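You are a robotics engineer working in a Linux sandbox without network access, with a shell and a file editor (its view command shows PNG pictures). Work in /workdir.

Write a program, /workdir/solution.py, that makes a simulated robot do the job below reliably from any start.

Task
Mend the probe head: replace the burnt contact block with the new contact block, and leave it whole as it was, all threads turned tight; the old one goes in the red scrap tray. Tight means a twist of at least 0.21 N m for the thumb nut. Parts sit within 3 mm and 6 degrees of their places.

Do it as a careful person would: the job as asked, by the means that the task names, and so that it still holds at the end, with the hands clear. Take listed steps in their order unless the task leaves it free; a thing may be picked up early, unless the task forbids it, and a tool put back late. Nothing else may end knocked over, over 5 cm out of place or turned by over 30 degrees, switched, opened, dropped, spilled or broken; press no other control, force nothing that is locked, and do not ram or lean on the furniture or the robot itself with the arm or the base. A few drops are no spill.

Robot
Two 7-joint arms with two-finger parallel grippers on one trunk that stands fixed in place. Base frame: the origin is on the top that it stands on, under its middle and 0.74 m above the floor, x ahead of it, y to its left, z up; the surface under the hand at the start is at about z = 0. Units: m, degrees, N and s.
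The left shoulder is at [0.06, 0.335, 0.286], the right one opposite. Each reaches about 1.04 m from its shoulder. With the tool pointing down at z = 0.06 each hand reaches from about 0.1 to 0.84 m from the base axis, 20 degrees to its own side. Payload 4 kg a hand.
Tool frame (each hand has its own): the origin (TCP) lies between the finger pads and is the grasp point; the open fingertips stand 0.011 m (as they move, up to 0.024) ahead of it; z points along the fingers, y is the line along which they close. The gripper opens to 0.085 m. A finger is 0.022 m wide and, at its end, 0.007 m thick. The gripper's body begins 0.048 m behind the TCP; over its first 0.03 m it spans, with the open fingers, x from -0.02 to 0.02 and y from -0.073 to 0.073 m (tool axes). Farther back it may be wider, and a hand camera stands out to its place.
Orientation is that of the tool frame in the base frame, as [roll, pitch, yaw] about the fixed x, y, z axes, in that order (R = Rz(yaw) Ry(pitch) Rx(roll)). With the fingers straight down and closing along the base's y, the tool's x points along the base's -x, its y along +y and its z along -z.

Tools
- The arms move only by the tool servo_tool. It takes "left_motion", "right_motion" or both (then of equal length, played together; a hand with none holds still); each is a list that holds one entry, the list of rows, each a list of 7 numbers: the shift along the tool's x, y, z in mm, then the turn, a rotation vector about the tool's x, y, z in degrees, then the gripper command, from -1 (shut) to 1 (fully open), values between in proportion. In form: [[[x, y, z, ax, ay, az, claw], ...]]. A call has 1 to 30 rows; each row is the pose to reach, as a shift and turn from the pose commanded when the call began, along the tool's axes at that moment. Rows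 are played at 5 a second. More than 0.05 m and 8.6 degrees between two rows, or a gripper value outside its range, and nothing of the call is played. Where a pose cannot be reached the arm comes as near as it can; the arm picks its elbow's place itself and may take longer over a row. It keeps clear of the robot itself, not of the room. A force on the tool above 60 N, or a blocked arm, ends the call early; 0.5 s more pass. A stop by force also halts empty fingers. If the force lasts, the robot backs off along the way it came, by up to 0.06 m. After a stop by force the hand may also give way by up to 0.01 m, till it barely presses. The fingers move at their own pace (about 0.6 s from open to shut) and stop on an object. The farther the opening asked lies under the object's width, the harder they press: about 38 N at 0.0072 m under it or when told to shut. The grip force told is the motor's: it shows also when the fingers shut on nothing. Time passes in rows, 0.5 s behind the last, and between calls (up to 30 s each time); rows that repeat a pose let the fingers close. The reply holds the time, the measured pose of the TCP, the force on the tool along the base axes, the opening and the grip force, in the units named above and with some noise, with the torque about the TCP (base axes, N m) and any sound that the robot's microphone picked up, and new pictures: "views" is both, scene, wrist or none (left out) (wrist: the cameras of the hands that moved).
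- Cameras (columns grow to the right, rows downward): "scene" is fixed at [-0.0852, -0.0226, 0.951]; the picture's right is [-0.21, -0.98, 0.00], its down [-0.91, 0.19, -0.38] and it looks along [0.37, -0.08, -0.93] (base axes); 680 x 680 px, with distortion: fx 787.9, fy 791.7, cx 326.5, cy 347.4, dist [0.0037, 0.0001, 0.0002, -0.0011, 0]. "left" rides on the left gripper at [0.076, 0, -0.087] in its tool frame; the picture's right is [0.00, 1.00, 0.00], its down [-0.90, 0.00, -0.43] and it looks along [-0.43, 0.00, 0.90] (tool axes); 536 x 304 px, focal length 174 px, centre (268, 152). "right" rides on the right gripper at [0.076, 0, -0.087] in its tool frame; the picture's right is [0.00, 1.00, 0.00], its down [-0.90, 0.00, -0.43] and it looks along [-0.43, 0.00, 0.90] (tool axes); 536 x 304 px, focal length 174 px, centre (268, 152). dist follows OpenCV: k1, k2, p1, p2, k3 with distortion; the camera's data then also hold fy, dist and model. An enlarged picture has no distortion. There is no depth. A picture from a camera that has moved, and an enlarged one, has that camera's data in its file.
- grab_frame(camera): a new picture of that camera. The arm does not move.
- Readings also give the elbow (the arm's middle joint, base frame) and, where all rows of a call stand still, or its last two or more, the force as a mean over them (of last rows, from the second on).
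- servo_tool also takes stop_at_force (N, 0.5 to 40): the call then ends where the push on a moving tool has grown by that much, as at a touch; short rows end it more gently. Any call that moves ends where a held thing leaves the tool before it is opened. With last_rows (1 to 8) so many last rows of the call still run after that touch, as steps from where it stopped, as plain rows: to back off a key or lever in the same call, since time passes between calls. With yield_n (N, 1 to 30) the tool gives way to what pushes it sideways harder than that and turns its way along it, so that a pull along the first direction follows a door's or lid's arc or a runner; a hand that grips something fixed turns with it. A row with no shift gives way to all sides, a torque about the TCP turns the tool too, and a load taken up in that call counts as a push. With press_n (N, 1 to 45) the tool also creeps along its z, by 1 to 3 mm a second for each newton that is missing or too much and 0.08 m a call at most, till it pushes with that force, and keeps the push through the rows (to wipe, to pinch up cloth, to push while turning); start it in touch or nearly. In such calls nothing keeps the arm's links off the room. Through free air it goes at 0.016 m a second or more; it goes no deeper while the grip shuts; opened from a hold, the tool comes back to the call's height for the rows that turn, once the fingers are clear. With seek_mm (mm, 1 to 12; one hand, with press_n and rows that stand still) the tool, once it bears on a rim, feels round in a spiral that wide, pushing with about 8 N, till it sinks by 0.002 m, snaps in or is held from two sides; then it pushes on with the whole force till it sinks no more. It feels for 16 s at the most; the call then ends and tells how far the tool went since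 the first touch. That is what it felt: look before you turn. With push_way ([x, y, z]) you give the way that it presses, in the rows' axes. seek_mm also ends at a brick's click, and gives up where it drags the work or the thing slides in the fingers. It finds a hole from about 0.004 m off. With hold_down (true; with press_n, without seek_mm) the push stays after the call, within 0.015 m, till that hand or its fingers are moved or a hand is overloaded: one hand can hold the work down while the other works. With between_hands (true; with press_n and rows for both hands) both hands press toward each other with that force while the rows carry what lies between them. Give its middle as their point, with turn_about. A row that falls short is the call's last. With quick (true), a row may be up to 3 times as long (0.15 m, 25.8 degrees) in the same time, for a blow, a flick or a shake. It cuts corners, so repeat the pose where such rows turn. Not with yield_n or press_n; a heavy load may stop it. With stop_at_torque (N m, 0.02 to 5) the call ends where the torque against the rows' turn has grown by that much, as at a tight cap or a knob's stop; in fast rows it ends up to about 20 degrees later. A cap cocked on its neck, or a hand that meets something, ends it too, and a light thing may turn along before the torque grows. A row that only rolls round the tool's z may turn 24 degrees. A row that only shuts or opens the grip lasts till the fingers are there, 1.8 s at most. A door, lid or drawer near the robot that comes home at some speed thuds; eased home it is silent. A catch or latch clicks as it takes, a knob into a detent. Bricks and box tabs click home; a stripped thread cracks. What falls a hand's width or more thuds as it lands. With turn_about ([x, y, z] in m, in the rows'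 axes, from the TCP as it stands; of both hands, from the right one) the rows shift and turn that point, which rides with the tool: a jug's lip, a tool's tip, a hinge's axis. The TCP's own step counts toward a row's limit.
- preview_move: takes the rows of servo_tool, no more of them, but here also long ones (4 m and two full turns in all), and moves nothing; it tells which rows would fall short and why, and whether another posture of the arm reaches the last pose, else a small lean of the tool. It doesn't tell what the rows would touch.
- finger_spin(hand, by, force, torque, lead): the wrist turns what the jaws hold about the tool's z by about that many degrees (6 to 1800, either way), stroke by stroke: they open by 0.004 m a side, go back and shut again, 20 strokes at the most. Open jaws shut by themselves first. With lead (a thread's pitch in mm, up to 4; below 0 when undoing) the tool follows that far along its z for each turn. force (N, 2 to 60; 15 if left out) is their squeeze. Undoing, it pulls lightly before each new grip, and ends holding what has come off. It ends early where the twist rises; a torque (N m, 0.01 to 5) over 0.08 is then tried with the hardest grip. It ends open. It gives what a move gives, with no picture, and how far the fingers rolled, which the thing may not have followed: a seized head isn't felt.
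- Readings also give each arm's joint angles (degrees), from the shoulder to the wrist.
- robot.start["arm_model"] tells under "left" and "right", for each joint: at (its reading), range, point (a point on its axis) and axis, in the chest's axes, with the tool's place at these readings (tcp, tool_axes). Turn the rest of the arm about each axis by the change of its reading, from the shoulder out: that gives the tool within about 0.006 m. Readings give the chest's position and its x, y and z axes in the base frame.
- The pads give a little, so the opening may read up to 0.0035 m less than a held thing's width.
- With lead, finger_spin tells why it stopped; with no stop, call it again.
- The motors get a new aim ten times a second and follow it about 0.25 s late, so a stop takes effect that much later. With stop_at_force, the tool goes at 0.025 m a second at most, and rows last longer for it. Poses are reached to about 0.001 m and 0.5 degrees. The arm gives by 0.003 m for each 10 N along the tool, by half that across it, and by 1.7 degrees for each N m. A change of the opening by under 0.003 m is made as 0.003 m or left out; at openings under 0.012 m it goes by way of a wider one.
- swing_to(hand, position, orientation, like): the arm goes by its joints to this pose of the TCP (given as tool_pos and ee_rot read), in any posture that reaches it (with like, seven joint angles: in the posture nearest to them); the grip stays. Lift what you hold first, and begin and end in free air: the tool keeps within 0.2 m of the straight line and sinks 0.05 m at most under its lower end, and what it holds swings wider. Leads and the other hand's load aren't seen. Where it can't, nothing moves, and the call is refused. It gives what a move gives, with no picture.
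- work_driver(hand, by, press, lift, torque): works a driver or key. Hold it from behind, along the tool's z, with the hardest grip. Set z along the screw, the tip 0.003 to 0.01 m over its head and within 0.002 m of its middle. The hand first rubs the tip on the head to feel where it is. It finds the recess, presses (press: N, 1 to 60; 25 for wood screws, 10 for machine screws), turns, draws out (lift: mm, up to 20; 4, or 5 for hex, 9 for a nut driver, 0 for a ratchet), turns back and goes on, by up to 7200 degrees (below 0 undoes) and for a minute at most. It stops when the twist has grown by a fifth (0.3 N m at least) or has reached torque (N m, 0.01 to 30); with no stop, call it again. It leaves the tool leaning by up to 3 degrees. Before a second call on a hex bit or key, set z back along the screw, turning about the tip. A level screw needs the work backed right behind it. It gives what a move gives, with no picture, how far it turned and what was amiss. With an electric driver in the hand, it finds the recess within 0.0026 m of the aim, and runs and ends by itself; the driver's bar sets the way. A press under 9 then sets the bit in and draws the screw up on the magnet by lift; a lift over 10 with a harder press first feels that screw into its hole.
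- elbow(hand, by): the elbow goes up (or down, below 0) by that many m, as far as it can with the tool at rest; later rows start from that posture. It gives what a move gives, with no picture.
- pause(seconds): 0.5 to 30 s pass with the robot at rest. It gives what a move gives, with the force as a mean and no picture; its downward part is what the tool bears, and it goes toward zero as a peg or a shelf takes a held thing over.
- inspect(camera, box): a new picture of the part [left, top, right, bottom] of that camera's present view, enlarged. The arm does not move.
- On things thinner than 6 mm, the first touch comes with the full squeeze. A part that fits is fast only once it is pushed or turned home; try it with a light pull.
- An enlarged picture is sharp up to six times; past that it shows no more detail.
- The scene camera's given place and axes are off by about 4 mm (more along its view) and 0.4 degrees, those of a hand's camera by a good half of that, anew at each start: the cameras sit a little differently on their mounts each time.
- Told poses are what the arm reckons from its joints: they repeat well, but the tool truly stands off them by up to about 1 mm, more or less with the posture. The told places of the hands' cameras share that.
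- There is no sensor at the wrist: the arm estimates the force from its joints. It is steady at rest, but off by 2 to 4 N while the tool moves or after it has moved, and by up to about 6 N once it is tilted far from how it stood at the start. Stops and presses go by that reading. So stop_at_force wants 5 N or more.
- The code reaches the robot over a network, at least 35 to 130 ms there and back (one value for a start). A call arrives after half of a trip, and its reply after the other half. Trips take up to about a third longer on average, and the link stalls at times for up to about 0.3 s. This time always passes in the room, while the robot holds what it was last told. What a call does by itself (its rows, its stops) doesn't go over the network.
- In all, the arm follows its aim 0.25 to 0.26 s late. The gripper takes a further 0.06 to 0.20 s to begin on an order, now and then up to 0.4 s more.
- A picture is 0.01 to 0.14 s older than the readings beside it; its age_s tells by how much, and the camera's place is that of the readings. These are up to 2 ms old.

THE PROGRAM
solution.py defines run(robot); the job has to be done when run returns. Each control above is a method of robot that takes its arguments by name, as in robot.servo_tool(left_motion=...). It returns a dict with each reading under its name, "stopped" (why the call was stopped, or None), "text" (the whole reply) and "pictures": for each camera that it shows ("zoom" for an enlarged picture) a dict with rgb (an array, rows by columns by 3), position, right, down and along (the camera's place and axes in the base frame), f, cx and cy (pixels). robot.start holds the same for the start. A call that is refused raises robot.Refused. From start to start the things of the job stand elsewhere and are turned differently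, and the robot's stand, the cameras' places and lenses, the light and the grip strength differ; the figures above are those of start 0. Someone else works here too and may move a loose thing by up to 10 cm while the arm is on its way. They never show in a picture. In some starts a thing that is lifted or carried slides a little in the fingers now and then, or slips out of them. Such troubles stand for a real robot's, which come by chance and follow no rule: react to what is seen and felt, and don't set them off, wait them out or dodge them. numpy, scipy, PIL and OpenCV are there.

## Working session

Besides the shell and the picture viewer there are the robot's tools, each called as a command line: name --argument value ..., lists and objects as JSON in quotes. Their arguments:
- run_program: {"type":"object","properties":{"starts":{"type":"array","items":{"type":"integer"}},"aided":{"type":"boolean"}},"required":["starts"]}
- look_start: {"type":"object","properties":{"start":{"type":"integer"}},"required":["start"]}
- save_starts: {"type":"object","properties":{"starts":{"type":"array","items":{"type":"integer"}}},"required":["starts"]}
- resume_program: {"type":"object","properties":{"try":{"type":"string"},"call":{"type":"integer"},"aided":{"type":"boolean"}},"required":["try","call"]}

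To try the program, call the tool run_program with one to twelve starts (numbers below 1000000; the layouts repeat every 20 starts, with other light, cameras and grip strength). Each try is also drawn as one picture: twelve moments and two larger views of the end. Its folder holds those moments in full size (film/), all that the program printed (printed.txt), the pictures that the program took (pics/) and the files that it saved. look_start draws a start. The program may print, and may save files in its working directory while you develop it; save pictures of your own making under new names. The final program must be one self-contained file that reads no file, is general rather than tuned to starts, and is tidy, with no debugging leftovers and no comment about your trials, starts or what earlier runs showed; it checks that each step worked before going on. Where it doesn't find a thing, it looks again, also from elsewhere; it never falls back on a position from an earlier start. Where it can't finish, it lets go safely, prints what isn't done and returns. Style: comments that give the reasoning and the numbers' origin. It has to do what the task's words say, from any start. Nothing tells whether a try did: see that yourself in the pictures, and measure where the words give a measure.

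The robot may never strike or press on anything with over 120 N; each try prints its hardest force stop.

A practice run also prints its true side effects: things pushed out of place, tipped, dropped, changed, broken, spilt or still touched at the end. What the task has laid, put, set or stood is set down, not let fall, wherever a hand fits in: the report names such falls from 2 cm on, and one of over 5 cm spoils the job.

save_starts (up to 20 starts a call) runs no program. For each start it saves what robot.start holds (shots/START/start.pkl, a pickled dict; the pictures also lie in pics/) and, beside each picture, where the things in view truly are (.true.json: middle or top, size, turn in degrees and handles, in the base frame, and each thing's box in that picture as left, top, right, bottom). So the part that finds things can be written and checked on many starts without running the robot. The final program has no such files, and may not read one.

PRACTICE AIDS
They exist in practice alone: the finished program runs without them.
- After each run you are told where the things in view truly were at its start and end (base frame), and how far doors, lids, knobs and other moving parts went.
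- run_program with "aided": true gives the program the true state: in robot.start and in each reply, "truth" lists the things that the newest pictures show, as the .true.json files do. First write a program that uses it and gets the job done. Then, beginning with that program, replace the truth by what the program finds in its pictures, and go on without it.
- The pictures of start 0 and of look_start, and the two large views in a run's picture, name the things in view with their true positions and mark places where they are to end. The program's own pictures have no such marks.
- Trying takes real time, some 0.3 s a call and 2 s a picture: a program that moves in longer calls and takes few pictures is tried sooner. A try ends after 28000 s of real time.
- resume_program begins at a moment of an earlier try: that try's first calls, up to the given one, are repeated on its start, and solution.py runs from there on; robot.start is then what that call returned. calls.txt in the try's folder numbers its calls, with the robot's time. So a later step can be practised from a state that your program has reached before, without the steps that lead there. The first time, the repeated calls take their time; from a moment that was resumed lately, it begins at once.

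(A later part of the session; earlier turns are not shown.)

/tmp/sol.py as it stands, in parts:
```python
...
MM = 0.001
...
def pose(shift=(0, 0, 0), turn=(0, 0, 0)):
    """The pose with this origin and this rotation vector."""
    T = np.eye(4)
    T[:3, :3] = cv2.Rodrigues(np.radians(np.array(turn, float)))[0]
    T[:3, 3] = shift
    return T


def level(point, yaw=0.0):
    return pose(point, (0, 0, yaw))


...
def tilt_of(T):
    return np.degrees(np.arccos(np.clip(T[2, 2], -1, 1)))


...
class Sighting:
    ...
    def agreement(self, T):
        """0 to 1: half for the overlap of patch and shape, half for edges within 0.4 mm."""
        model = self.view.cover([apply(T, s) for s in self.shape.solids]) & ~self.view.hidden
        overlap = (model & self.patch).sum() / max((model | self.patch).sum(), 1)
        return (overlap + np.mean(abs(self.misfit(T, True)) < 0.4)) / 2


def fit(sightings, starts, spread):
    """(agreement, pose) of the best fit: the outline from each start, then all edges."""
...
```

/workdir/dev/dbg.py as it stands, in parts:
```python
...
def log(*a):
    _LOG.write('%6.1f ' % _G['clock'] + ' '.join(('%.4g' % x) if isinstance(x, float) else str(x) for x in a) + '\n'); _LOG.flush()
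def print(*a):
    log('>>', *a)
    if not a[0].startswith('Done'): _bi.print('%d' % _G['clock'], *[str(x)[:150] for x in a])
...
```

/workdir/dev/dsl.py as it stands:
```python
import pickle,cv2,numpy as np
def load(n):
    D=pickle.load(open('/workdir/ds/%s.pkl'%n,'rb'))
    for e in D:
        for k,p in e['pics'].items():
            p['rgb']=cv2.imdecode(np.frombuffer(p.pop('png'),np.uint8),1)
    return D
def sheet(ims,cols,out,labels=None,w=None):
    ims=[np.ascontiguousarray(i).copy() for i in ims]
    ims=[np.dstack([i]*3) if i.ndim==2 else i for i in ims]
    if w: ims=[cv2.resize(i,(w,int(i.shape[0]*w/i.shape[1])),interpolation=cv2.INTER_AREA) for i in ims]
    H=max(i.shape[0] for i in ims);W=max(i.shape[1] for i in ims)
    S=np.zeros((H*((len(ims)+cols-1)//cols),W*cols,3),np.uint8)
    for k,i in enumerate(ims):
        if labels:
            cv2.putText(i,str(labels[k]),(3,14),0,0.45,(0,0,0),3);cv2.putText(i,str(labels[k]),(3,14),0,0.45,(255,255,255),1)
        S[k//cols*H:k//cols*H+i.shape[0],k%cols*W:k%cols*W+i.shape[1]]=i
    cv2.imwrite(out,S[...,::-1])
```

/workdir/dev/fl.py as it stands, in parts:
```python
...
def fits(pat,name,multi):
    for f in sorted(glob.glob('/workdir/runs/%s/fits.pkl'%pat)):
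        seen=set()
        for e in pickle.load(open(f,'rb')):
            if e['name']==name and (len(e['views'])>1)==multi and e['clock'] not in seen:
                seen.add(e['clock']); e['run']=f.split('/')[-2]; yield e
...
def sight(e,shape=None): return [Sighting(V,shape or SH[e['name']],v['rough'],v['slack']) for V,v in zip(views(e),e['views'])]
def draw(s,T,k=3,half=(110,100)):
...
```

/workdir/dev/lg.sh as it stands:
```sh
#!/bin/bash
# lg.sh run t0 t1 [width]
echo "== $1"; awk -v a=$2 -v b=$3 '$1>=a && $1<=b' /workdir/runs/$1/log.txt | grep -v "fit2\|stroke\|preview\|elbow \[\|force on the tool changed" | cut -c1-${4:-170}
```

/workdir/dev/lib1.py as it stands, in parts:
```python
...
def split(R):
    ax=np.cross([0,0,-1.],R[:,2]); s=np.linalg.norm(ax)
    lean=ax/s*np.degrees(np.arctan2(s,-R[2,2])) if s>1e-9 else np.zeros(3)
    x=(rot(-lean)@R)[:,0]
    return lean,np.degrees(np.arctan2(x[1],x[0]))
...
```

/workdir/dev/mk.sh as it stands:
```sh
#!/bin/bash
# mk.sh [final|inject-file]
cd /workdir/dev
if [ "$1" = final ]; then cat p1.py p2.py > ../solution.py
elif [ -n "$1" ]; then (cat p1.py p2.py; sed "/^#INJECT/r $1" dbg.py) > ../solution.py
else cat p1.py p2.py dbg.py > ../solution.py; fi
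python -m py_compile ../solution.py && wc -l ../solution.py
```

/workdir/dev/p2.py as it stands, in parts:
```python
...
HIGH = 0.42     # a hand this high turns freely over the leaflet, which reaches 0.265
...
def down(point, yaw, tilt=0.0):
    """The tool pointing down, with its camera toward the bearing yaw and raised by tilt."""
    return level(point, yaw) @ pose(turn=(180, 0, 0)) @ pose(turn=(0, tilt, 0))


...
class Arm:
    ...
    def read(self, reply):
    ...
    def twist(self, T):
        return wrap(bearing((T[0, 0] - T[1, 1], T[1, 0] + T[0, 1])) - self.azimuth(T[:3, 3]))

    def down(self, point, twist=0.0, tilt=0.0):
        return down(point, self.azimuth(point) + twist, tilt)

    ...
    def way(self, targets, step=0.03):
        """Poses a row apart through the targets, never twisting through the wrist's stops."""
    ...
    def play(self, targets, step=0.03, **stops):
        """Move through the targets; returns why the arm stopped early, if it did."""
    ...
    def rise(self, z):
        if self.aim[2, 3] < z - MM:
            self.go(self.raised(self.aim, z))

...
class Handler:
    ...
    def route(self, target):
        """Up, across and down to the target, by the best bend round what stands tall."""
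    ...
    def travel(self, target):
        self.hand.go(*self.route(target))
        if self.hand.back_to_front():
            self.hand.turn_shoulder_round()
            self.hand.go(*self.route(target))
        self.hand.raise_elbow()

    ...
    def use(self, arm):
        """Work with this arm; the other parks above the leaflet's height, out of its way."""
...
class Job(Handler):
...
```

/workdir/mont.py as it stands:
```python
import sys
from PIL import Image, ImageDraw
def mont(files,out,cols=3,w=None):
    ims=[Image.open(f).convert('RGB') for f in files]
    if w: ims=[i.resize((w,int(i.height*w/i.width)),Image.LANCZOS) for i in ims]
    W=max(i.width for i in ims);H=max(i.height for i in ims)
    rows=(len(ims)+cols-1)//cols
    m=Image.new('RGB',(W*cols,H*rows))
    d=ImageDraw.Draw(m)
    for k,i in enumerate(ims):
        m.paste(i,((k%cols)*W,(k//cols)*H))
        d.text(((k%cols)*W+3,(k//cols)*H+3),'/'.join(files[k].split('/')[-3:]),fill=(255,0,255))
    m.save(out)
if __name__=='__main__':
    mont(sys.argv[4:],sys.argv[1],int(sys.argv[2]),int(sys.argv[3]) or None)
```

View /workdir/runs/023_start81/film.png

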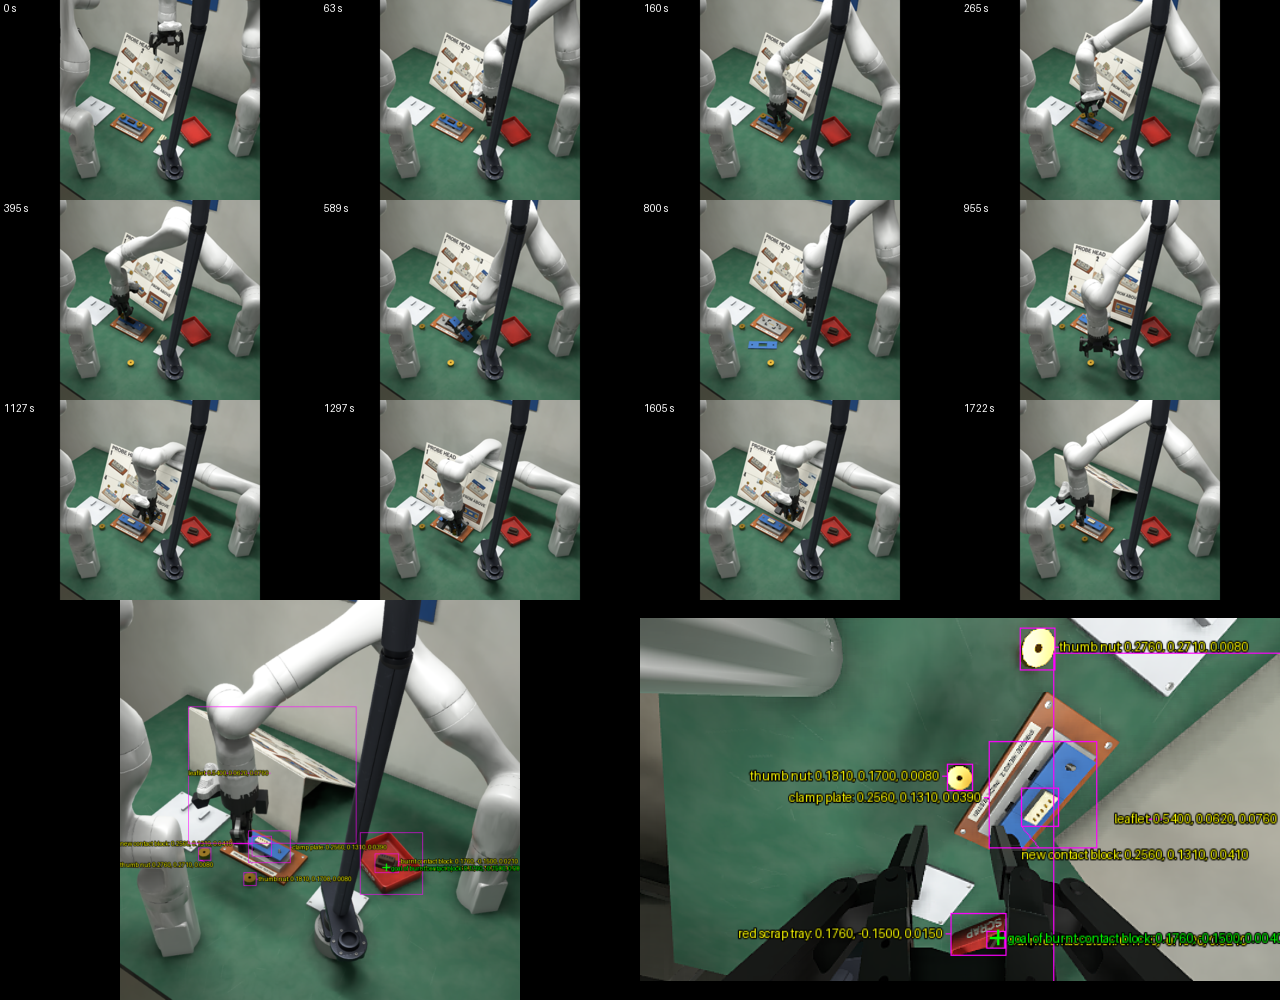

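```bash
cd /workdir && awk '($1>=755 && $1<=825) || ($1>=955 && $1<=1040)' runs/023_start81/log.txt | grep -v fit2 | cut -c1-330; grep "stroke" runs/023_start81/log.txt | awk '{print $1,$NF}' | tr '\n' ' '; grep -h "parked\|main\|SWUNG" runs/023_start81/log.txt
```

```text
 760.3 elbow ['right hand out of reach, approached as far as the arm can: row 1'] [52.0, -132.6]
 763.6 elbow ['right hand out of reach, approached as far as the arm can: row 1'] [52.0, -117.1]
 763.6 EXAM burnt block 0 0.63 [ 177.  -150.6   16.5] y58.2 t0.0
 763.6 preview 8 right hand would fall short: row 8 (row 8: joint 6, 7 at its end (1 is at the shoulder); short by 0.041 m and 0.0 degrees; another posture of the arm reaches the last pose)
 771.5 servo_tool ['the right upper arm leant on something, up to 18 N', 'stopped in row 6 (right hand): the arm was blocked (upper arm on something outside); the commanded pose is now the measured one'] [52.0, -117.8]
 771.5 >>   stopped in row 6 (right hand): the arm was blocked (upper arm on something outside); the commanded pose is now the measured one
 773.3 servo_tool ['the right upper arm leant on something, up to 45 N'] [52.0, -116.4]
 775.0 elbow ['right hand out of reach, approached as far as the arm can: row 1'] [52.0, -128.6]
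 778.5 elbow ['right hand out of reach, approached as far as the arm can: row 1'] [52.0, -118.0]
 778.5 EXAM burnt block 0 0.70 [ 176.4 -149.7   21.5] y58.3 t0.0
 778.5 >> Done: put the burnt block in the tray
 791.1 elbow ['right hand out of reach, approached as far as the arm can: row 1'] [52.0, -27.1]
 794.3 elbow ['right hand out of reach, approached as far as the arm can: row 1'] [52.0, -31.3]
 794.3 EXAM new block 0 0.90 [146.4   4.8  23.6] y-35.1 t0.0
 794.3 PICK new block w 0.016 tilt 0 sq True [146.4   4.8  46.1] y144.9 t180.0 twist 68 gap 0.034 hold [ 0.   0.  22.5] y180.0 t180.0
 805.5 elbow ['right hand out of reach, approached as far as the arm can: row 1'] [52.0, -98.1]
 805.5 still new block True
 809.6 closed 0.016 F 35.3 [-0.1 -0.6  0.4] fz 2.5
 813.4 servo_tool ['right hand out of reach, approached as far as the arm can: row 4 (row 4: joint 6, 7 at its end (1 is at the shoulder); short by 0.017 m and 0.0 degrees)', 'the right upper arm leant on something, up to 79 N', 'stopped in row 4 (right hand): the arm was blocked; the commanded pose is now the measured one'] [52
 813.4 >>   stopped in row 4 (right hand): the arm was blocked; the commanded pose is now the measured one
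 814.8 servo_tool ['the right upper arm leant on something, up to 39 N'] [52.0, -112.3]
 815.7 servo_tool ['the right upper arm leant on something, up to 51 N'] [52.0, -112.1]
 818.9 servo_tool ['the right upper arm leant on something, up to 51 N'] [52.0, -99.0]
 823.3 elbow ['right hand out of reach, approached as far as the arm can: row 1'] [52.0, -25.7]
 964.9 elbow ['right hand out of reach, approached as far as the arm can: row 1'] [52.0, -20.3]
 964.9 still first thumb nut True
 969.9 closed 0.0269 F 34.5 [ 0.9  0.4 -0.1] fz 1.9
 975.4 servo_tool ['right hand out of reach, approached as far as the arm can: row 8 (row 8: joint 7 at its end (1 is at the shoulder); short by 0.004 m and 3.0 degrees)'] [52.0, -111.9]
 976.2 servo_tool ['right hand out of reach, approached as far as the arm can: row 1 (row 1: joint 6, 7 at its end (1 is at the shoulder); short by 0.016 m and 8.0 degrees)'] [52.0, -116.7]
 977.1 elbow ['right hand out of reach, approached as far as the arm can: row 1'] [52.0, -115.9]
 977.1 fit1 thumb nut 0.90 [147.  121.1  78.9] y168.2 t0.1 ERR [0.  0.1 0.9] y0.2 t0
 978.2 servo_tool ['right hand out of reach, approached as far as the arm can: row 1 (row 1: joint 6, 7 at its end (1 is at the shoulder); short by 0.009 m and 5.0 degrees)'] [52.0, -115.9]
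 979.0 servo_tool ['right hand out of reach, approached as far as the arm can: row 1 (row 1: joint 6, 7 at its end (1 is at the shoulder); short by 0.008 m and 5.0 degrees)'] [52.0, -116.7]
 979.0 fit1 thumb nut 0.89 [148.2 120.   78.7] y167.9 t0.1 ERR [ 0.2 -0.   0.7] y-0.1 t0
 980.1 servo_tool ['right hand out of reach, approached as far as the arm can: row 1 (row 1: joint 6, 7 at its end (1 is at the shoulder); short by 0.013 m and 7.0 degrees)'] [52.0, -116.7]
 980.8 servo_tool ['right hand out of reach, approached as far as the arm can: row 1 (row 1: joint 6, 7 at its end (1 is at the shoulder); short by 0.013 m and 7.0 degrees)'] [52.0, -116.7]
 982.0 servo_tool ['right hand out of reach, approached as far as the arm can: row 3 (row 3: joint 6, 7 at its end (1 is at the shoulder); short by 0.004 m and 3.0 degrees)'] [52.0, -116.7]
 983.2 servo_tool ['right hand out of reach, approached as far as the arm can: row 3 (row 3: joint 6, 7 at its end (1 is at the shoulder); short by 0.003 m and 3.0 degrees)'] [52.0, -116.6]
 983.2 >>   there is nothing under the first thumb nut
 985.5 servo_tool ['right hand out of reach, approached as far as the arm can: row 1 (row 1: joint 6, 7 at its end (1 is at the shoulder); short by 0.007 m and 4.0 degrees)'] [52.0, -116.8]
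 992.3 elbow ['right hand out of reach, approached as far as the arm can: row 1'] [52.0, -14.5]
 998.2 servo_tool ["stopped in row 12 (right hand): the force on the tool changed by as much as was asked; the commanded pose now lies on the row's line, as far along as the tool got"] [52.0, -28.1]
 998.2 TOUCH first thumb nut [-0.3  0.2  0.6] fz 2.4 hold [-0.3 -0.2 16.6] y-29.6 t179.8
1004.9 elbow ['right hand out of reach, approached as far as the arm can: row 1'] [52.0, -27.7]
1008.3 elbow ['right hand out of reach, approached as far as the arm can: row 1'] [52.0, -24.5]
1008.3 EXAM first thumb nut 0 0.86 [165.   40.2   8. ] y104.7 t0.0
1008.3 PICK first thumb nut w 0.027 tilt 0 sq True [165.   40.2  25.5] y74.7 t180.0 twist 0 gap 0.045 hold [ 0.  -0.  17.5] y-30.0 t180.0
1015.7 elbow ['right hand out of reach, approached as far as the arm can: row 1'] [52.0, -27.9]
1015.7 still first thumb nut True
1021.2 closed 0.0269 F 35.1 [ 0.5  0.6 -0.1] fz 0.9
1027.0 servo_tool ['right hand out of reach, approached as far as the arm can: row 8 (row 8: joint 6, 7 at its end (1 is at the shoulder); short by 0.003 m and 3.0 degrees)'] [52.0, -117.1]
1027.8 servo_tool ['right hand out of reach, approached as far as the arm can: row 1 (row 1: joint 6, 7 at its end (1 is at the shoulder); short by 0.007 m and 7.0 degrees)'] [52.0, -117.0]
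1028.6 elbow ['right hand out of reach, approached as far as the arm can: row 1'] [52.0, -117.0]
1028.6 fit1 thumb nut 0.90 [196.2  69.4  78.5] y166.1 t0.3 ERR [ 0.2 -0.6  1.5] y0.1 t0
1029.8 servo_tool ['right hand out of reach, approached as far as the arm can: row 1 (row 1: joint 6, 7 at its end (1 is at the shoulder); short by 0.007 m and 7.0 degrees)'] [52.0, -117.0]
1030.5 servo_tool ['right hand out of reach, approached as far as the arm can: row 1 (row 1: joint 6, 7 at its end (1 is at the shoulder); short by 0.007 m and 7.0 degrees)'] [52.0, -116.9]
1030.5 fit1 thumb nut 0.91 [195.4  68.8  79.1] y166.6 t0.9 ERR [ 0.4 -0.2  1.1] y-0.4 t1
1031.6 servo_tool ['right hand out of reach, approached as far as the arm can: row 1 (row 1: joint 6, 7 at its end (1 is at the shoulder); short by 0.007 m and 7.0 degrees)'] [52.0, -116.8]
1032.4 servo_tool ['right hand out of reach, approached as far as the arm can: row 1 (row 1: joint 6, 7 at its end (1 is at the shoulder); short by 0.008 m and 7.0 degrees)'] [52.0, -116.7]
1033.3 servo_tool ['right hand out of reach, approached as far as the arm can: row 2 (row 2: joint 6, 7 at its end (1 is at the shoulder); short by 0.005 m and 3.0 degrees)'] [52.0, -116.7]
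1033.3 >>   there is nothing under the first thumb nut
1035.7 servo_tool ['right hand out of reach, approached as far as the arm can: row 1 (row 1: joint 6, 7 at its end (1 is at the shoulder); short by 0.008 m and 6.0 degrees)'] [52.0, -118.0]
101.3 -53.4 117.8 -53.7 134.0 -53.9 150.9 -53.4 167.5 -53.4 183.8 -53.7 202.4 -54 221.2 -54 240.2 -54.8 258.7 -54.1 371.3 -42.2 387.9 -42.2 404.1 -42 420.5 -42.2 436.7 -42.3 453.2 -42.2 471.8 -42.3 490.7 -42.3 509.4 -42.4 528.2 -42.1    0.0 main right
   8.7 parked left [300.2 540.1 420.5] y40.9 t179.8 [11.3, -1.0, 52.6, 86.4, 0.7, 94.1, 0.4]
```

```bash
cd /workdir && python - <<'E'
import glob,re
for f in sorted(glob.glob('runs/02*/log.txt'),key=lambda f:(int(f.split('start')[1].split('/')[0])%20,f)):
    L=open(f).read().split('\n'); main=[l for l in L if ' main ' in l][0].split()[-1]; k=main=='right'
    ev=[(float(l.split()[0]),float(re.findall(r'\[([-\d.]+), ([-\d.]+)\]$',l)[0][k])) for l in L if re.search(r'\[([-\d.]+), ([-\d.]+)\]$',l) and 'parked' not in l and 'SWUNG' not in l]
    st=[float(l.split()[-1]) for l in L if ' stroke ' in l]
    print(f.split('/')[1],main[0],'stroke q3 %d..%d'%(min(st),max(st)),'lean',sum('leant' in l for l in L),'swung',sum('SWUNG' in l for l in L),' '.join('%d:%d'%e for e in ev if abs(e[1])>70)[:110])
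E
python - <<'E'
import pickle,numpy as np
s=pickle.load(open('/workdir/shots/0/start.pkl','rb')); m=s['arm_model']['right']
for k in m: print(k,np.round(m[k],3).tolist())
E
```

```text
020_start20 l stroke q3 -51..49 lean 0 swung 0 
021_start40 l stroke q3 49..63 lean 0 swung 0 
022_start40 l stroke q3 -44..58 lean 0 swung 0 
020_start41 r stroke q3 -54..-51 lean 0 swung 0 
021_start61 r stroke q3 -47..49 lean 0 swung 0 
023_start81 r stroke q3 -54..-42 lean 34 swung 0 680:-74 682:-73 760:-132 763:-117 771:-117 773:-116 775:-128 778:-118 805:-98 813:-112 814:-112 815:-112 818:-
020_start22 r stroke q3 -44..45 lean 0 swung 0 
022_start62 r stroke q3 -46..45 lean 0 swung 0 
021_start43 r stroke q3 -42..54 lean 0 swung 1 
022_start63 r stroke q3 -48..44 lean 0 swung 0 
021_start44 r stroke q3 -41..-36 lean 0 swung 1 
022_start44 r stroke q3 -42..-36 lean 0 swung 0 
023_start44 r stroke q3 -42..41 lean 0 swung 1 
020_start25 r stroke q3 -47..45 lean 0 swung 0 
022_start65 r stroke q3 -41..61 lean 0 swung 0 
021_start46 r stroke q3 -46..-44 lean 0 swung 1 
022_start46 r stroke q3 -47..-45 lean 0 swung 1 
023_start46 r stroke q3 -47..-46 lean 0 swung 0 
020_start27 r stroke q3 -44..45 lean 0 swung 0 
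022_start67 r stroke q3 -40..-39 lean 0 swung 0 
023_start67 r stroke q3 -40..48 lean 0 swung 0 
020_start28 l stroke q3 -44..45 lean 0 swung 0 
021_start48 l stroke q3 -62..52 lean 0 swung 0 
023_start68 l stroke q3 -42..58 lean 0 swung 0 
020_start29 r stroke q3 -44..43 lean 0 swung 0 
022_start69 r stroke q3 -54..49 lean 0 swung 0 
021_start50 r stroke q3 -42..-32 lean 0 swung 1 
022_start50 r stroke q3 -46..40 lean 0 swung 1 
021_start51 r stroke q3 -44..48 lean 0 swung 0 
022_start51 r stroke q3 -44..-40 lean 0 swung 0 
023_start51 r stroke q3 -44..47 lean 0 swung 0 835:-76
020_start32 r stroke q3 -159..-113 lean 0 swung 0 17:-153 21:-170 26:-160 29:-160 34:-174 40:-166 44:-160 47:-149 51:-160 55:-174 59:-168 65:-160 68:-158 74:-17
021_start52 r stroke q3 -58..65 lean 0 swung 0 
023_start72 r stroke q3 -59..57 lean 0 swung 1 
021_start53 l stroke q3 -58..47 lean 0 swung 0 
023_start73 l stroke q3 41..57 lean 0 swung 1 
020_start14 r stroke q3 -39..49 lean 0 swung 0 
023_start74 r stroke q3 -43..44 lean 0 swung 1 
021_start55 r stroke q3 -43..46 lean 0 swung 0 
023_start75 r stroke q3 -43..58 lean 0 swung 1 
021_start56 l stroke q3 46..55 lean 1 swung 0 
022_start56 l stroke q3 -56..54 lean 0 swung 0 873:-87 873:-86 878:-86 882:-86
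020_start37 l stroke q3 -46..53 lean 0 swung 0 
022_start77 r stroke q3 -57..47 lean 0 swung 0 
020_start18 r stroke q3 -52..45 lean 0 swung 0 
023_start78 r stroke q3 -52..44 lean 0 swung 0 
020_start19 r stroke q3 -41..53 lean 0 swung 0 
023_start79 r stroke q3 -53..100 lean 1 swung 0 1177:84 1179:84 1199:84 1217:83 1236:84 1254:83 1272:83 1290:83 1307:83 1324:84 1343:83 1344:84 1345:84 1346:8
at [39.96, 24.24, 65.51, 98.25, -23.04, 72.57, -149.24]
range [[-175.0, 175.0], [-126.0, 126.0], [-175.0, 175.0], [2.0, 145.0], [-175.0, 175.0], [-117.0, 117.0], [-175.0, 175.0]]
point [[0.06, -0.33, -0.128], [0.064, -0.334, 0.0], [0.134, -0.284, 0.192], [0.202, -0.223, 0.381], [0.376, -0.319, 0.317], [0.462, -0.37, 0.285], [0.463, -0.37, 0.117]]
axis [[0.0, 0.0, 1.0], [-0.642, 0.766, 0.0], [-0.315, -0.264, -0.912], [0.37, 0.851, -0.374], [-0.82, 0.488, 0.299], [0.511, 0.859, -0.0], [-0.0, 0.0, 1.0]]Traceback (most recent call last):
  File "<stdin>", line 3, in <module>
    return _wrapfunc(a, 'round', decimals=decimals, out=out)
    return _wrapit(obj, method, *args, **kwds)
    result = getattr(arr, method)(*args, **kwds)
numpy._core._exceptions._UFuncOutputCastingError: Cannot cast ufunc 'multiply' output from dtype('float64') to dtype('bool') with casting rule 'same_kind'
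```

```bash
cd /workdir/dev && cat > ex1.py <<'E'
def _steps(s):
    def ex():
        for arm in (s.hand, s.other): arm.rise(HIGH)
        s.use(s.main); h = s.hand
        def show(n): _bi.print(n, np.int32(h.pose[:3, 3] / MM), int(h.twist(h.pose)), np.int32(h.joints))
        show('start')
        for a, b in (((0.165, 0.04, 0.1), (0.224, 0.096, 0.1)), ((0.08, 0.14, 0.1), (0.224, 0.096, 0.1))):
          for chunk in (30, 4):
            s.travel(h.down(np.array(a), 0)); show('A')
            T = h.down(np.array(b), 120); R = s.route(T); _bi.print('bend', R[1][:3, 3] / MM)
            P = h.way(R)
            for k in range(0, len(P), chunk):
                h.play(P[k:k + chunk]); show('  ')
    return [('ex', ex)]
Job.steps = _steps
E
./mk.sh ex1.py; cd ..; dev/lg.sh 023_start79 600 640 260;  dev/lg.sh 023_start79 850 940 200; dev/lg.sh 023_start79 1160 1200 260
```

```text
1486 ../solution.py
== 023_start79
 607.5 EXAM second thumb nut 0 0.72 [604.5 -15.7  14.1] y30.2 t90.3
 607.5 PICK second thumb nut w 0.027 tilt 60 sq False [612.9 -30.2  26.6] y-59.8 t149.7 twist -88 gap 0.045 hold [-8.2 -0.  19.3] y-90.0 t120.0
 617.3 still second thumb nut True
 622.2 closed 0.026 F 44.4 [ 0.2  0.  -0.3] fz 2.2
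 629.1 servo_tool ['the right wrist leant on something, up to 62 N', 'stopped in row 13 (right hand): the arm was blocked (hand on something outside); the commanded pose is now the measured one'] [18.9, -12.6]
 629.1 >>   stopped in row 13 (right hand): the arm was blocked (hand on something outside); the commanded pose is now the measured one
== 023_start79
 851.8 still new block True
 856.5 closed 0.0161 F 45.3 [ 0.2 -0.2  0.7] fz -0.2
 865.6 fit1 new conta 0.60 [266.3 208.6  88.3] y96.3 t26.9 ERR [3.3 5.6 3.3] y-0.7 t0
 865.6 >>   the new block sits askew in the fingers
 879.0 >>   there is nothing under the new block
 892.3 >>   there is nothing under the new block
 904.6 >>   there is nothing under the new block
 916.1 EXAM new block 0 0.87 [ 299.3 -135.6   16.5] y-140.7 t0.0
 916.1 PICK new block w 0.016 tilt 0 sq True [ 299.3 -135.6   39. ] y39.3 t180.0 twist 0 gap 0.034 hold [ 0.   0.  22.5] y180.0 t180.0
 926.0 still new block True
 930.6 closed 0.0161 F 44.6 [-0.1 -0.2 -0.5] fz 1.6
 935.8 servo_tool ['stopped in row 10 (right hand): the held thing left the tool; the commanded pose is now the measured one'] [19.0, 30.7]
 935.8 >>   stopped in row 10 (right hand): the held thing left the tool; the commanded pose is now the measured one
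== 023_start79
1160.1 closed 0.0279 F 44.4 [ 0.1  0.1 -0.3] fz 3.7
1166.3 fit1 thumb nut 0.93 [269.2 154.2  78.4] y120.1 t0.3 ERR [0.2 0.2 0.4] y0.1 t0
1167.8 fit1 thumb nut 0.92 [268.7 155.3  68.1] y120.1 t0.3 ERR [-0.3  0.3  0.1] y0.1 t0
1171.6 TOUCH first thumb nut [-0.1  0.2  0.1] fz 0.3 hold [-0.3 -0.1 16.9] y59.6 t179.7
1177.9 servo_tool ["right hand out of reach, approached as far as the arm can: row 20 (row 20: the arm would meet the robot's body; short by 0.0 m and 7.0 degrees)"] [19.0, 84.5]
1179.1 servo_tool ["right hand out of reach, approached as far as the arm can: row 3 (row 3: the arm would meet the robot's body; short by 0.003 m and 0.0 degrees)"] [19.0, 84.5]
1180.1 pull False 72.4/-1 72.4/-0 72.4/5
1191.8 fit1 thumb nut 0.89 [268.7 154.9  55.4] y-8.3 t0.0 ERR [ 0.7 -0.1  0.4] y-0.3 t0
1194.2 closed 0.0273 F 45 [0.1 0.2 0.7] fz 2.1
1199.8 servo_tool ["right hand out of reach, approached as far as the arm can: row 21 (row 21: the arm would meet the robot's body; short by 0.0 m and 9.0 degrees)"] [19.0, 84.3]
```

run_program --starts '[81]' --aided true

```text
start 81: the program ran to its end; ended at 45 s after 19 calls; force stops 0; side effects: none; picture: runs/024_start81/film.png
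truly, at the start (base frame, m): new contact block middle [0.147, 0.005, 0.023], turned 145.0 degrees; clamp plate middle [0.256, 0.131, 0.039], turned -133.0 degrees; thumb nut middle [0.288, 0.167, 0.05], turned -133.0 degrees; thumb nut middle [0.224, 0.096, 0.05], turned -133.0 degrees; burnt contact block middle [0.256, 0.131, 0.04], turned -133.0 degrees; red scrap tray top [0.176, -0.15, 0.004], turned -161.0 degrees; leaflet middle [0.498, 0.025, 0.133], turned -144.0 degrees; red scrap tray middle [0.176, -0.15, 0.015], turned -161.0 degrees
truly, at the end (base frame, m): new contact block middle [0.147, 0.005, 0.023], turned 145.0 degrees; clamp plate middle [0.256, 0.131, 0.039], turned -133.0 degrees; thumb nut middle [0.288, 0.167, 0.05], turned -133.0 degrees; thumb nut middle [0.224, 0.096, 0.05], turned -133.0 degrees; burnt contact block middle [0.256, 0.131, 0.04], turned -133.0 degrees; red scrap tray top [0.176, -0.15, 0.004], turned -161.0 degrees; leaflet middle [0.498, 0.025, 0.133], turned -144.0 degrees; red scrap tray middle [0.176, -0.15, 0.015], turned -161.0 degrees
start [372 -49 420] 137 [ 35  15  -9  68   2  96 136]
A [164  40  99] 0 [ 68  27  -6 114   5  37  -4]
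bend [194.4  68.  100. ]
   [224  95 100] 120 [ 44  40 -37 100  31  49  93]
A [164  39 100] 0 [ 68  27  -6 115   4  37  -4]
bend [194.5  68.  100. ]
   [179  53 100] 34 [ 60  30 -16 111  12  39  23]
   [195  67 100] 68 [ 53  33 -25 107  20  43  50]
   [214  86 100] 103 [ 47  37 -33 102  26  47  79]
   [224  95 100] 119 [ 44  40 -37 100  30  49  93]
A [ 79 139  99] 0 [ 80  36 -10  98   8  46  -6]
bend [151.9 117.9 100. ]
   [224  95 100] 120 [ 44  40 -37 100  31  49  93]
A [ 80 140 100] 0 [81 36 -9 98  7 46 -5]
bend [152.  118.1 100. ]
   [121 127 100] 36 [ 70  36 -18 100  14  45  23]
   [164 114 100] 73 [ 58  37 -27 100  22  47  54]
   [211  99  99] 110 [ 47  39 -36 100  29  49  85]
   [223  96 100] 120 [ 45  40 -37 100  30  49  93]
clock 44 calls 19 real 20
```

```bash
cd /workdir && cat > dev/at.py <<'E'
import sys,glob,re
# at.py run t0 t1 -> picture files taken in that time
def at(run,t0,t1):
    C=[l.split() for l in open(f'/workdir/runs/{run}/calls.txt') if re.match(r'\d+ ',l)]
    T=[float(c[1]) for c in C if c[3] in('grab_frame','inspect')]
    F=sorted((f for f in glob.glob(f'/workdir/runs/{run}/pics/*.png') if '/000_' not in f),key=lambda f:int(f.split('/')[-1].split('_')[0]))
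    return [f for f,t in zip(F,T) if t0<=t<=t1]
if __name__=='__main__': print(' '.join(at(sys.argv[1],float(sys.argv[2]),float(sys.argv[3]))))
E
python mont.py /tmp/a.png 3 536 $(python dev/at.py 023_start46 644 662) $(python dev/at.py 023_start79 865 866) $(python dev/at.py 023_start73 1120 1125 | cut -d' ' -f1-3) $(python dev/at.py 023_start68 668 672.5 | cut -d' ' -f2-4) ; grep PICK runs/023_start46/log.txt | tail -12 | cut -c1-140; grep "fit2" runs/023_start68/log.txt | awk '$1>670 && $1<692'; grep "fit2" runs/023_start79/log.txt | awk '$1>1050 && $1<1052'; grep -h CAL runs/023_start{68,79}/log.txt;  dev/lg.sh 023_start73 700 860
```

```text
 728.3 PICK new block w 0.048 tilt 60 sq False [369.1 -11.2  21.7] y171.1 t142.0 twist 124 gap 0.056 hold [ 4.1  0.  10. ] y-90.0 t105.0
 751.4 PICK new block w 0.036 tilt 0 sq False [355.3  -9.4  26.5] y-9.1 t157.9 twist -57 gap 0.044 hold [10.  -0.  20.3] y90.0 t90.0
 775.9 PICK new block w 0.048 tilt 60 sq False [370.  -11.6  22. ] y170.7 t143.6 twist 124 gap 0.056 hold [ 4.1  0.  10. ] y-90.0 t105.0
 799.8 PICK new block w 0.048 tilt -15 sq False [380.1 -13.6  28.1] y-9.0 t172.9 twist -54 gap 0.056 hold [-10.1  -0.   15.4] y90.0 t75.0
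 822.6 PICK new block w 0.036 tilt 0 sq False [355.5  -9.1  26.4] y-9.0 t157.9 twist -56 gap 0.044 hold [10.  -0.  20.3] y90.0 t90.0
 848.2 PICK new block w 0.036 tilt 60 sq False [351.9  -9.2  23.6] y170.2 t144.2 twist 122 gap 0.044 hold [-9.9  0.  21.3] y-90.0 t105.0
 873.1 PICK new block w 0.048 tilt 60 sq False [369.   -9.4  24.2] y170.7 t143.0 twist 124 gap 0.056 hold [ 4.1 -0.  13. ] y-90.0 t105.0
 896.8 PICK new block w 0.048 tilt -15 sq False [381.3 -11.6  28. ] y-9.2 t173.0 twist -54 gap 0.056 hold [-10.1  -0.   15.4] y90.0 t75.0
 918.9 PICK new block w 0.048 tilt 60 sq False [370.6  -9.8  21.9] y170.7 t143.0 twist 124 gap 0.056 hold [ 4.1  0.  10. ] y-90.0 t105.0
 942.3 PICK new block w 0.048 tilt -15 sq False [381.2 -11.3  27.9] y-9.2 t173.0 twist -54 gap 0.056 hold [-10.1  -0.   15.4] y90.0 t75.0
 964.6 PICK new block w 0.048 tilt 60 sq False [368.9  -9.4  24.3] y170.7 t142.9 twist 124 gap 0.056 hold [ 4.1 -0.  13. ] y-90.0 t105.0
 987.9 PICK new block w 0.048 tilt -15 sq False [381.6 -11.7  28. ] y-9.2 t173.1 twist -54 gap 0.056 hold [-10.1  -0.   15.4] y90.0 t75.0
 672.1 fit2 clamp pla 0.84 [454.6 294.5   9.8] y-5.5 t0.0 ERR [-1.4  0.5  6.8] y0.5 t0
 672.1 fit2 clamp pla 0.81 [454.  294.6   8.8] y-5.5 t5.9 ERR [-2.   0.6  5.8] y0.5 t0
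 672.1 fit2 clamp pla 0.82 [454.6 294.9   6.2] y-5.5 t19.3 ERR [-1.4  0.9  3.2] y0.5 t0
 672.1 fit2 clamp pla 0.78 [454.6 294.1   2. ] y174.5 t22.7 ERR [-1.4  0.1 -1. ] y0.5 t0
 672.1 fit2 clamp pla 0.82 [454.1 294.7   8.9] y174.3 t6.2 ERR [-1.9  0.7  5.9] y0.3 t0
 690.9 fit2 clamp pla 0.79 [457.3 305.1   6.3] y-5.8 t0.0 ERR [-0.7  1.1  3.3] y0.2 t0
 690.9 fit2 clamp pla 0.86 [457.5 304.9   5.8] y-5.7 t3.2 ERR [-0.5  0.9  2.8] y0.3 t0
 690.9 fit2 clamp pla 0.82 [457.3 304.6   3.5] y174.2 t16.0 ERR [-0.7  0.6  0.5] y0.2 t0
 690.9 fit2 clamp pla 0.74 [457.3 303.7  -0.1] y174.2 t26.8 ERR [-0.7 -0.3 -3.1] y0.2 t0
 690.9 fit2 clamp pla 0.86 [457.5 304.9   5.9] y-5.6 t3.4 ERR [-0.5  0.9  2.9] y0.4 t0
1051.6 fit2 clamp pla 0.85 [ 15.  160.6   9.9] y95.4 t0.0 ERR [-0.  -0.4  6.9] y0.4 t0
1051.6 fit2 clamp pla 0.82 [ 15.1 160.1   9. ] y95.5 t6.2 ERR [ 0.1 -0.9  6. ] y0.5 t0
1051.6 fit2 clamp pla 0.80 [ 15.3 160.6   6. ] y-84.6 t18.4 ERR [ 0.3 -0.4  3. ] y0.4 t0
1051.6 fit2 clamp pla 0.76 [ 15.4 160.6   2.5] y-84.6 t22.1 ERR [ 0.4 -0.4 -0.5] y0.4 t0
1051.6 fit2 clamp pla 0.83 [ 15.2 160.1   9.1] y-84.4 t6.1 ERR [ 0.2 -0.9  6.1] y0.6 t0
  52.4 CAL [446.6  76.1   0. ] y13.1 t0.0 [ 1.1 -1.1  1. ] [0.  0.1 0. ]
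  50.4 CAL [262.7 202.5   0. ] y97.0 t0.0 [-0.4 -0.3 -2.8] [ 0.  -0.1 -0.1]
== 023_start73
 703.1 >>   INJECTED drop of burnt block tilt 25
 710.8 EXAM burnt block 0 0.71 [ 418.3 -210.9   11.5] y75.2 t114.1
 710.8 >>   the left hand cannot get at the burnt block
 727.1 parked left [380.7 459.7 420.7] y21.2 t179.9 [14.9, 4.4, 41.4, 82.0, -2.9, 94.7, 5.0]
 736.0 EXAM burnt block 0 0.72 [ 414.  -212.2   11.2] y75.2 t112.6
 736.0 >>   the right hand cannot get at the burnt block
 748.8 parked right [ 479.9 -541.   420.1] y-27.2 t179.9 [-28.9, 22.6, -3.5, 57.3, 1.3, 100.2, -1.3]
 757.1 EXAM burnt block 0 0.71 [ 418.7 -210.4   21.7] y75.0 t31.9
 757.1 PICK burnt block w 0.036 tilt 60 sq False [ 417.9 -210.5   43.1] y-15.4 t151.9 twist 41 gap 0.054 hold [-9.5 -0.  19.3] y-90.0 t120.0
 769.4 still burnt block True
 776.0 >>   the jaws missed the burnt block
 783.8 EXAM burnt block 0 0.69 [ 417.3 -212.    11.5] y74.7 t112.0
 795.3 EXAM burnt block 100 0.71 [ 418.3 -213.3   21.4] y75.1 t31.2
 795.3 PICK burnt block w 0.036 tilt -30 sq False [ 426.5 -215.5   42. ] y165.1 t178.8 twist -138 gap 0.044 hold [ 8.  -0.  20.8] y90.0 t150.0
 811.2 still burnt block True
 817.6 >>   the jaws missed the burnt block
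 826.7 EXAM burnt block 0 0.65 [ 417.8 -212.6   11.6] y75.2 t114.3
 838.5 EXAM burnt block 100 0.72 [ 417.7 -212.7   13.7] y75.0 t97.4
 838.5 PICK burnt block w 0.036 tilt 0 sq False [ 429.9 -215.6   32.5] y164.9 t172.5 twist -138 gap 0.044 hold [10.  -0.  20.3] y90.0 t90.0
 852.9 still burnt block True
 856.5 >>   the fingers did not get down to the burnt block
```

View /tmp/a.png

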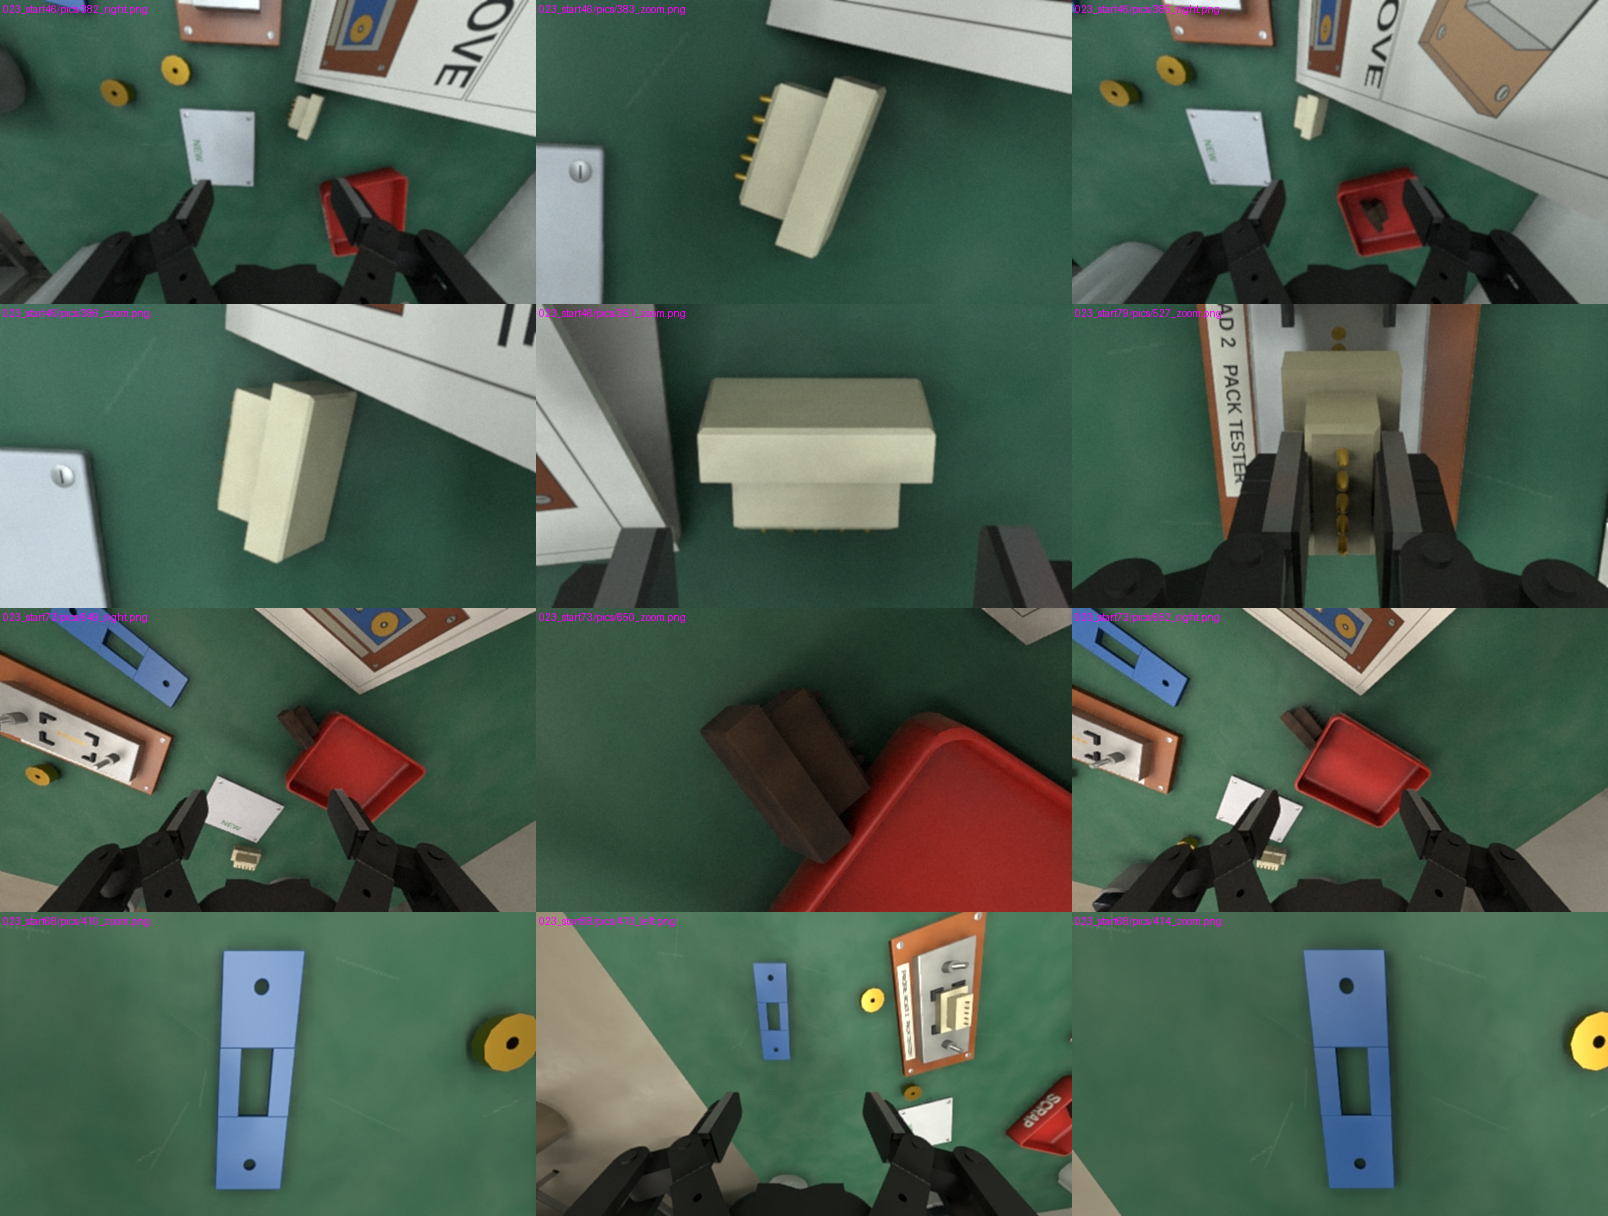

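```bash
cd /workdir/dev && cat > t17.py <<'E'
from fl import *
from PIL import Image
ims=[]
for e in fits('023_start68','clamp plate',True):
    if abs(e['clock']-672)<1:
        S=sight(e); t=e['truth']
        for T in (e['T'],level(t['centre'],t['yaw'])):
            q,T=fit(S,[T],(10,10,10 if T is e['T'] else .001,.001,.001,20)); print(q,T[:3,3]/MM)
            ims+=[draw(s,T,3,(66,135)) for s in S]
a=np.hstack(ims); ims=[]
for e in fits('023_start79','new contact block',False):
    S=sight(e); t=e['truth']; print(e['clock'],e['q'],tilt_of(e['T']),e['start'][:3,3]/MM,t['centre'])
    if abs(e['clock']-865.6)<1:
        for T in (e['T'],level(t['centre'],t['yaw'])): ims.append(draw(S[0],T,3,(132,150))); print(S[0].agreement(T))
Image.fromarray(np.vstack([a]+([np.hstack(ims)] if ims else []))).save('/tmp/a.png')
E
python t17.py
```

```text
0.8440206385341944 [454.57 294.52   9.76]
0.9190486260737594 [454.52 294.53   3.  ]
865.6 0.5957862895597024 26.895275863449218 [263.58 203.71  85.53] [0.263, 0.203, 0.085]
0.5957862895597024
0.6236445785073421
1021.8 0.6343271555197421 0.2786677630470177 [263.63 202.54  86.33] [0.263, 0.203, 0.087]
1023.7 0.5805793876161451 1.150353297239259 [263.66 202.84  54.31] [0.263, 0.204, 0.056]
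```

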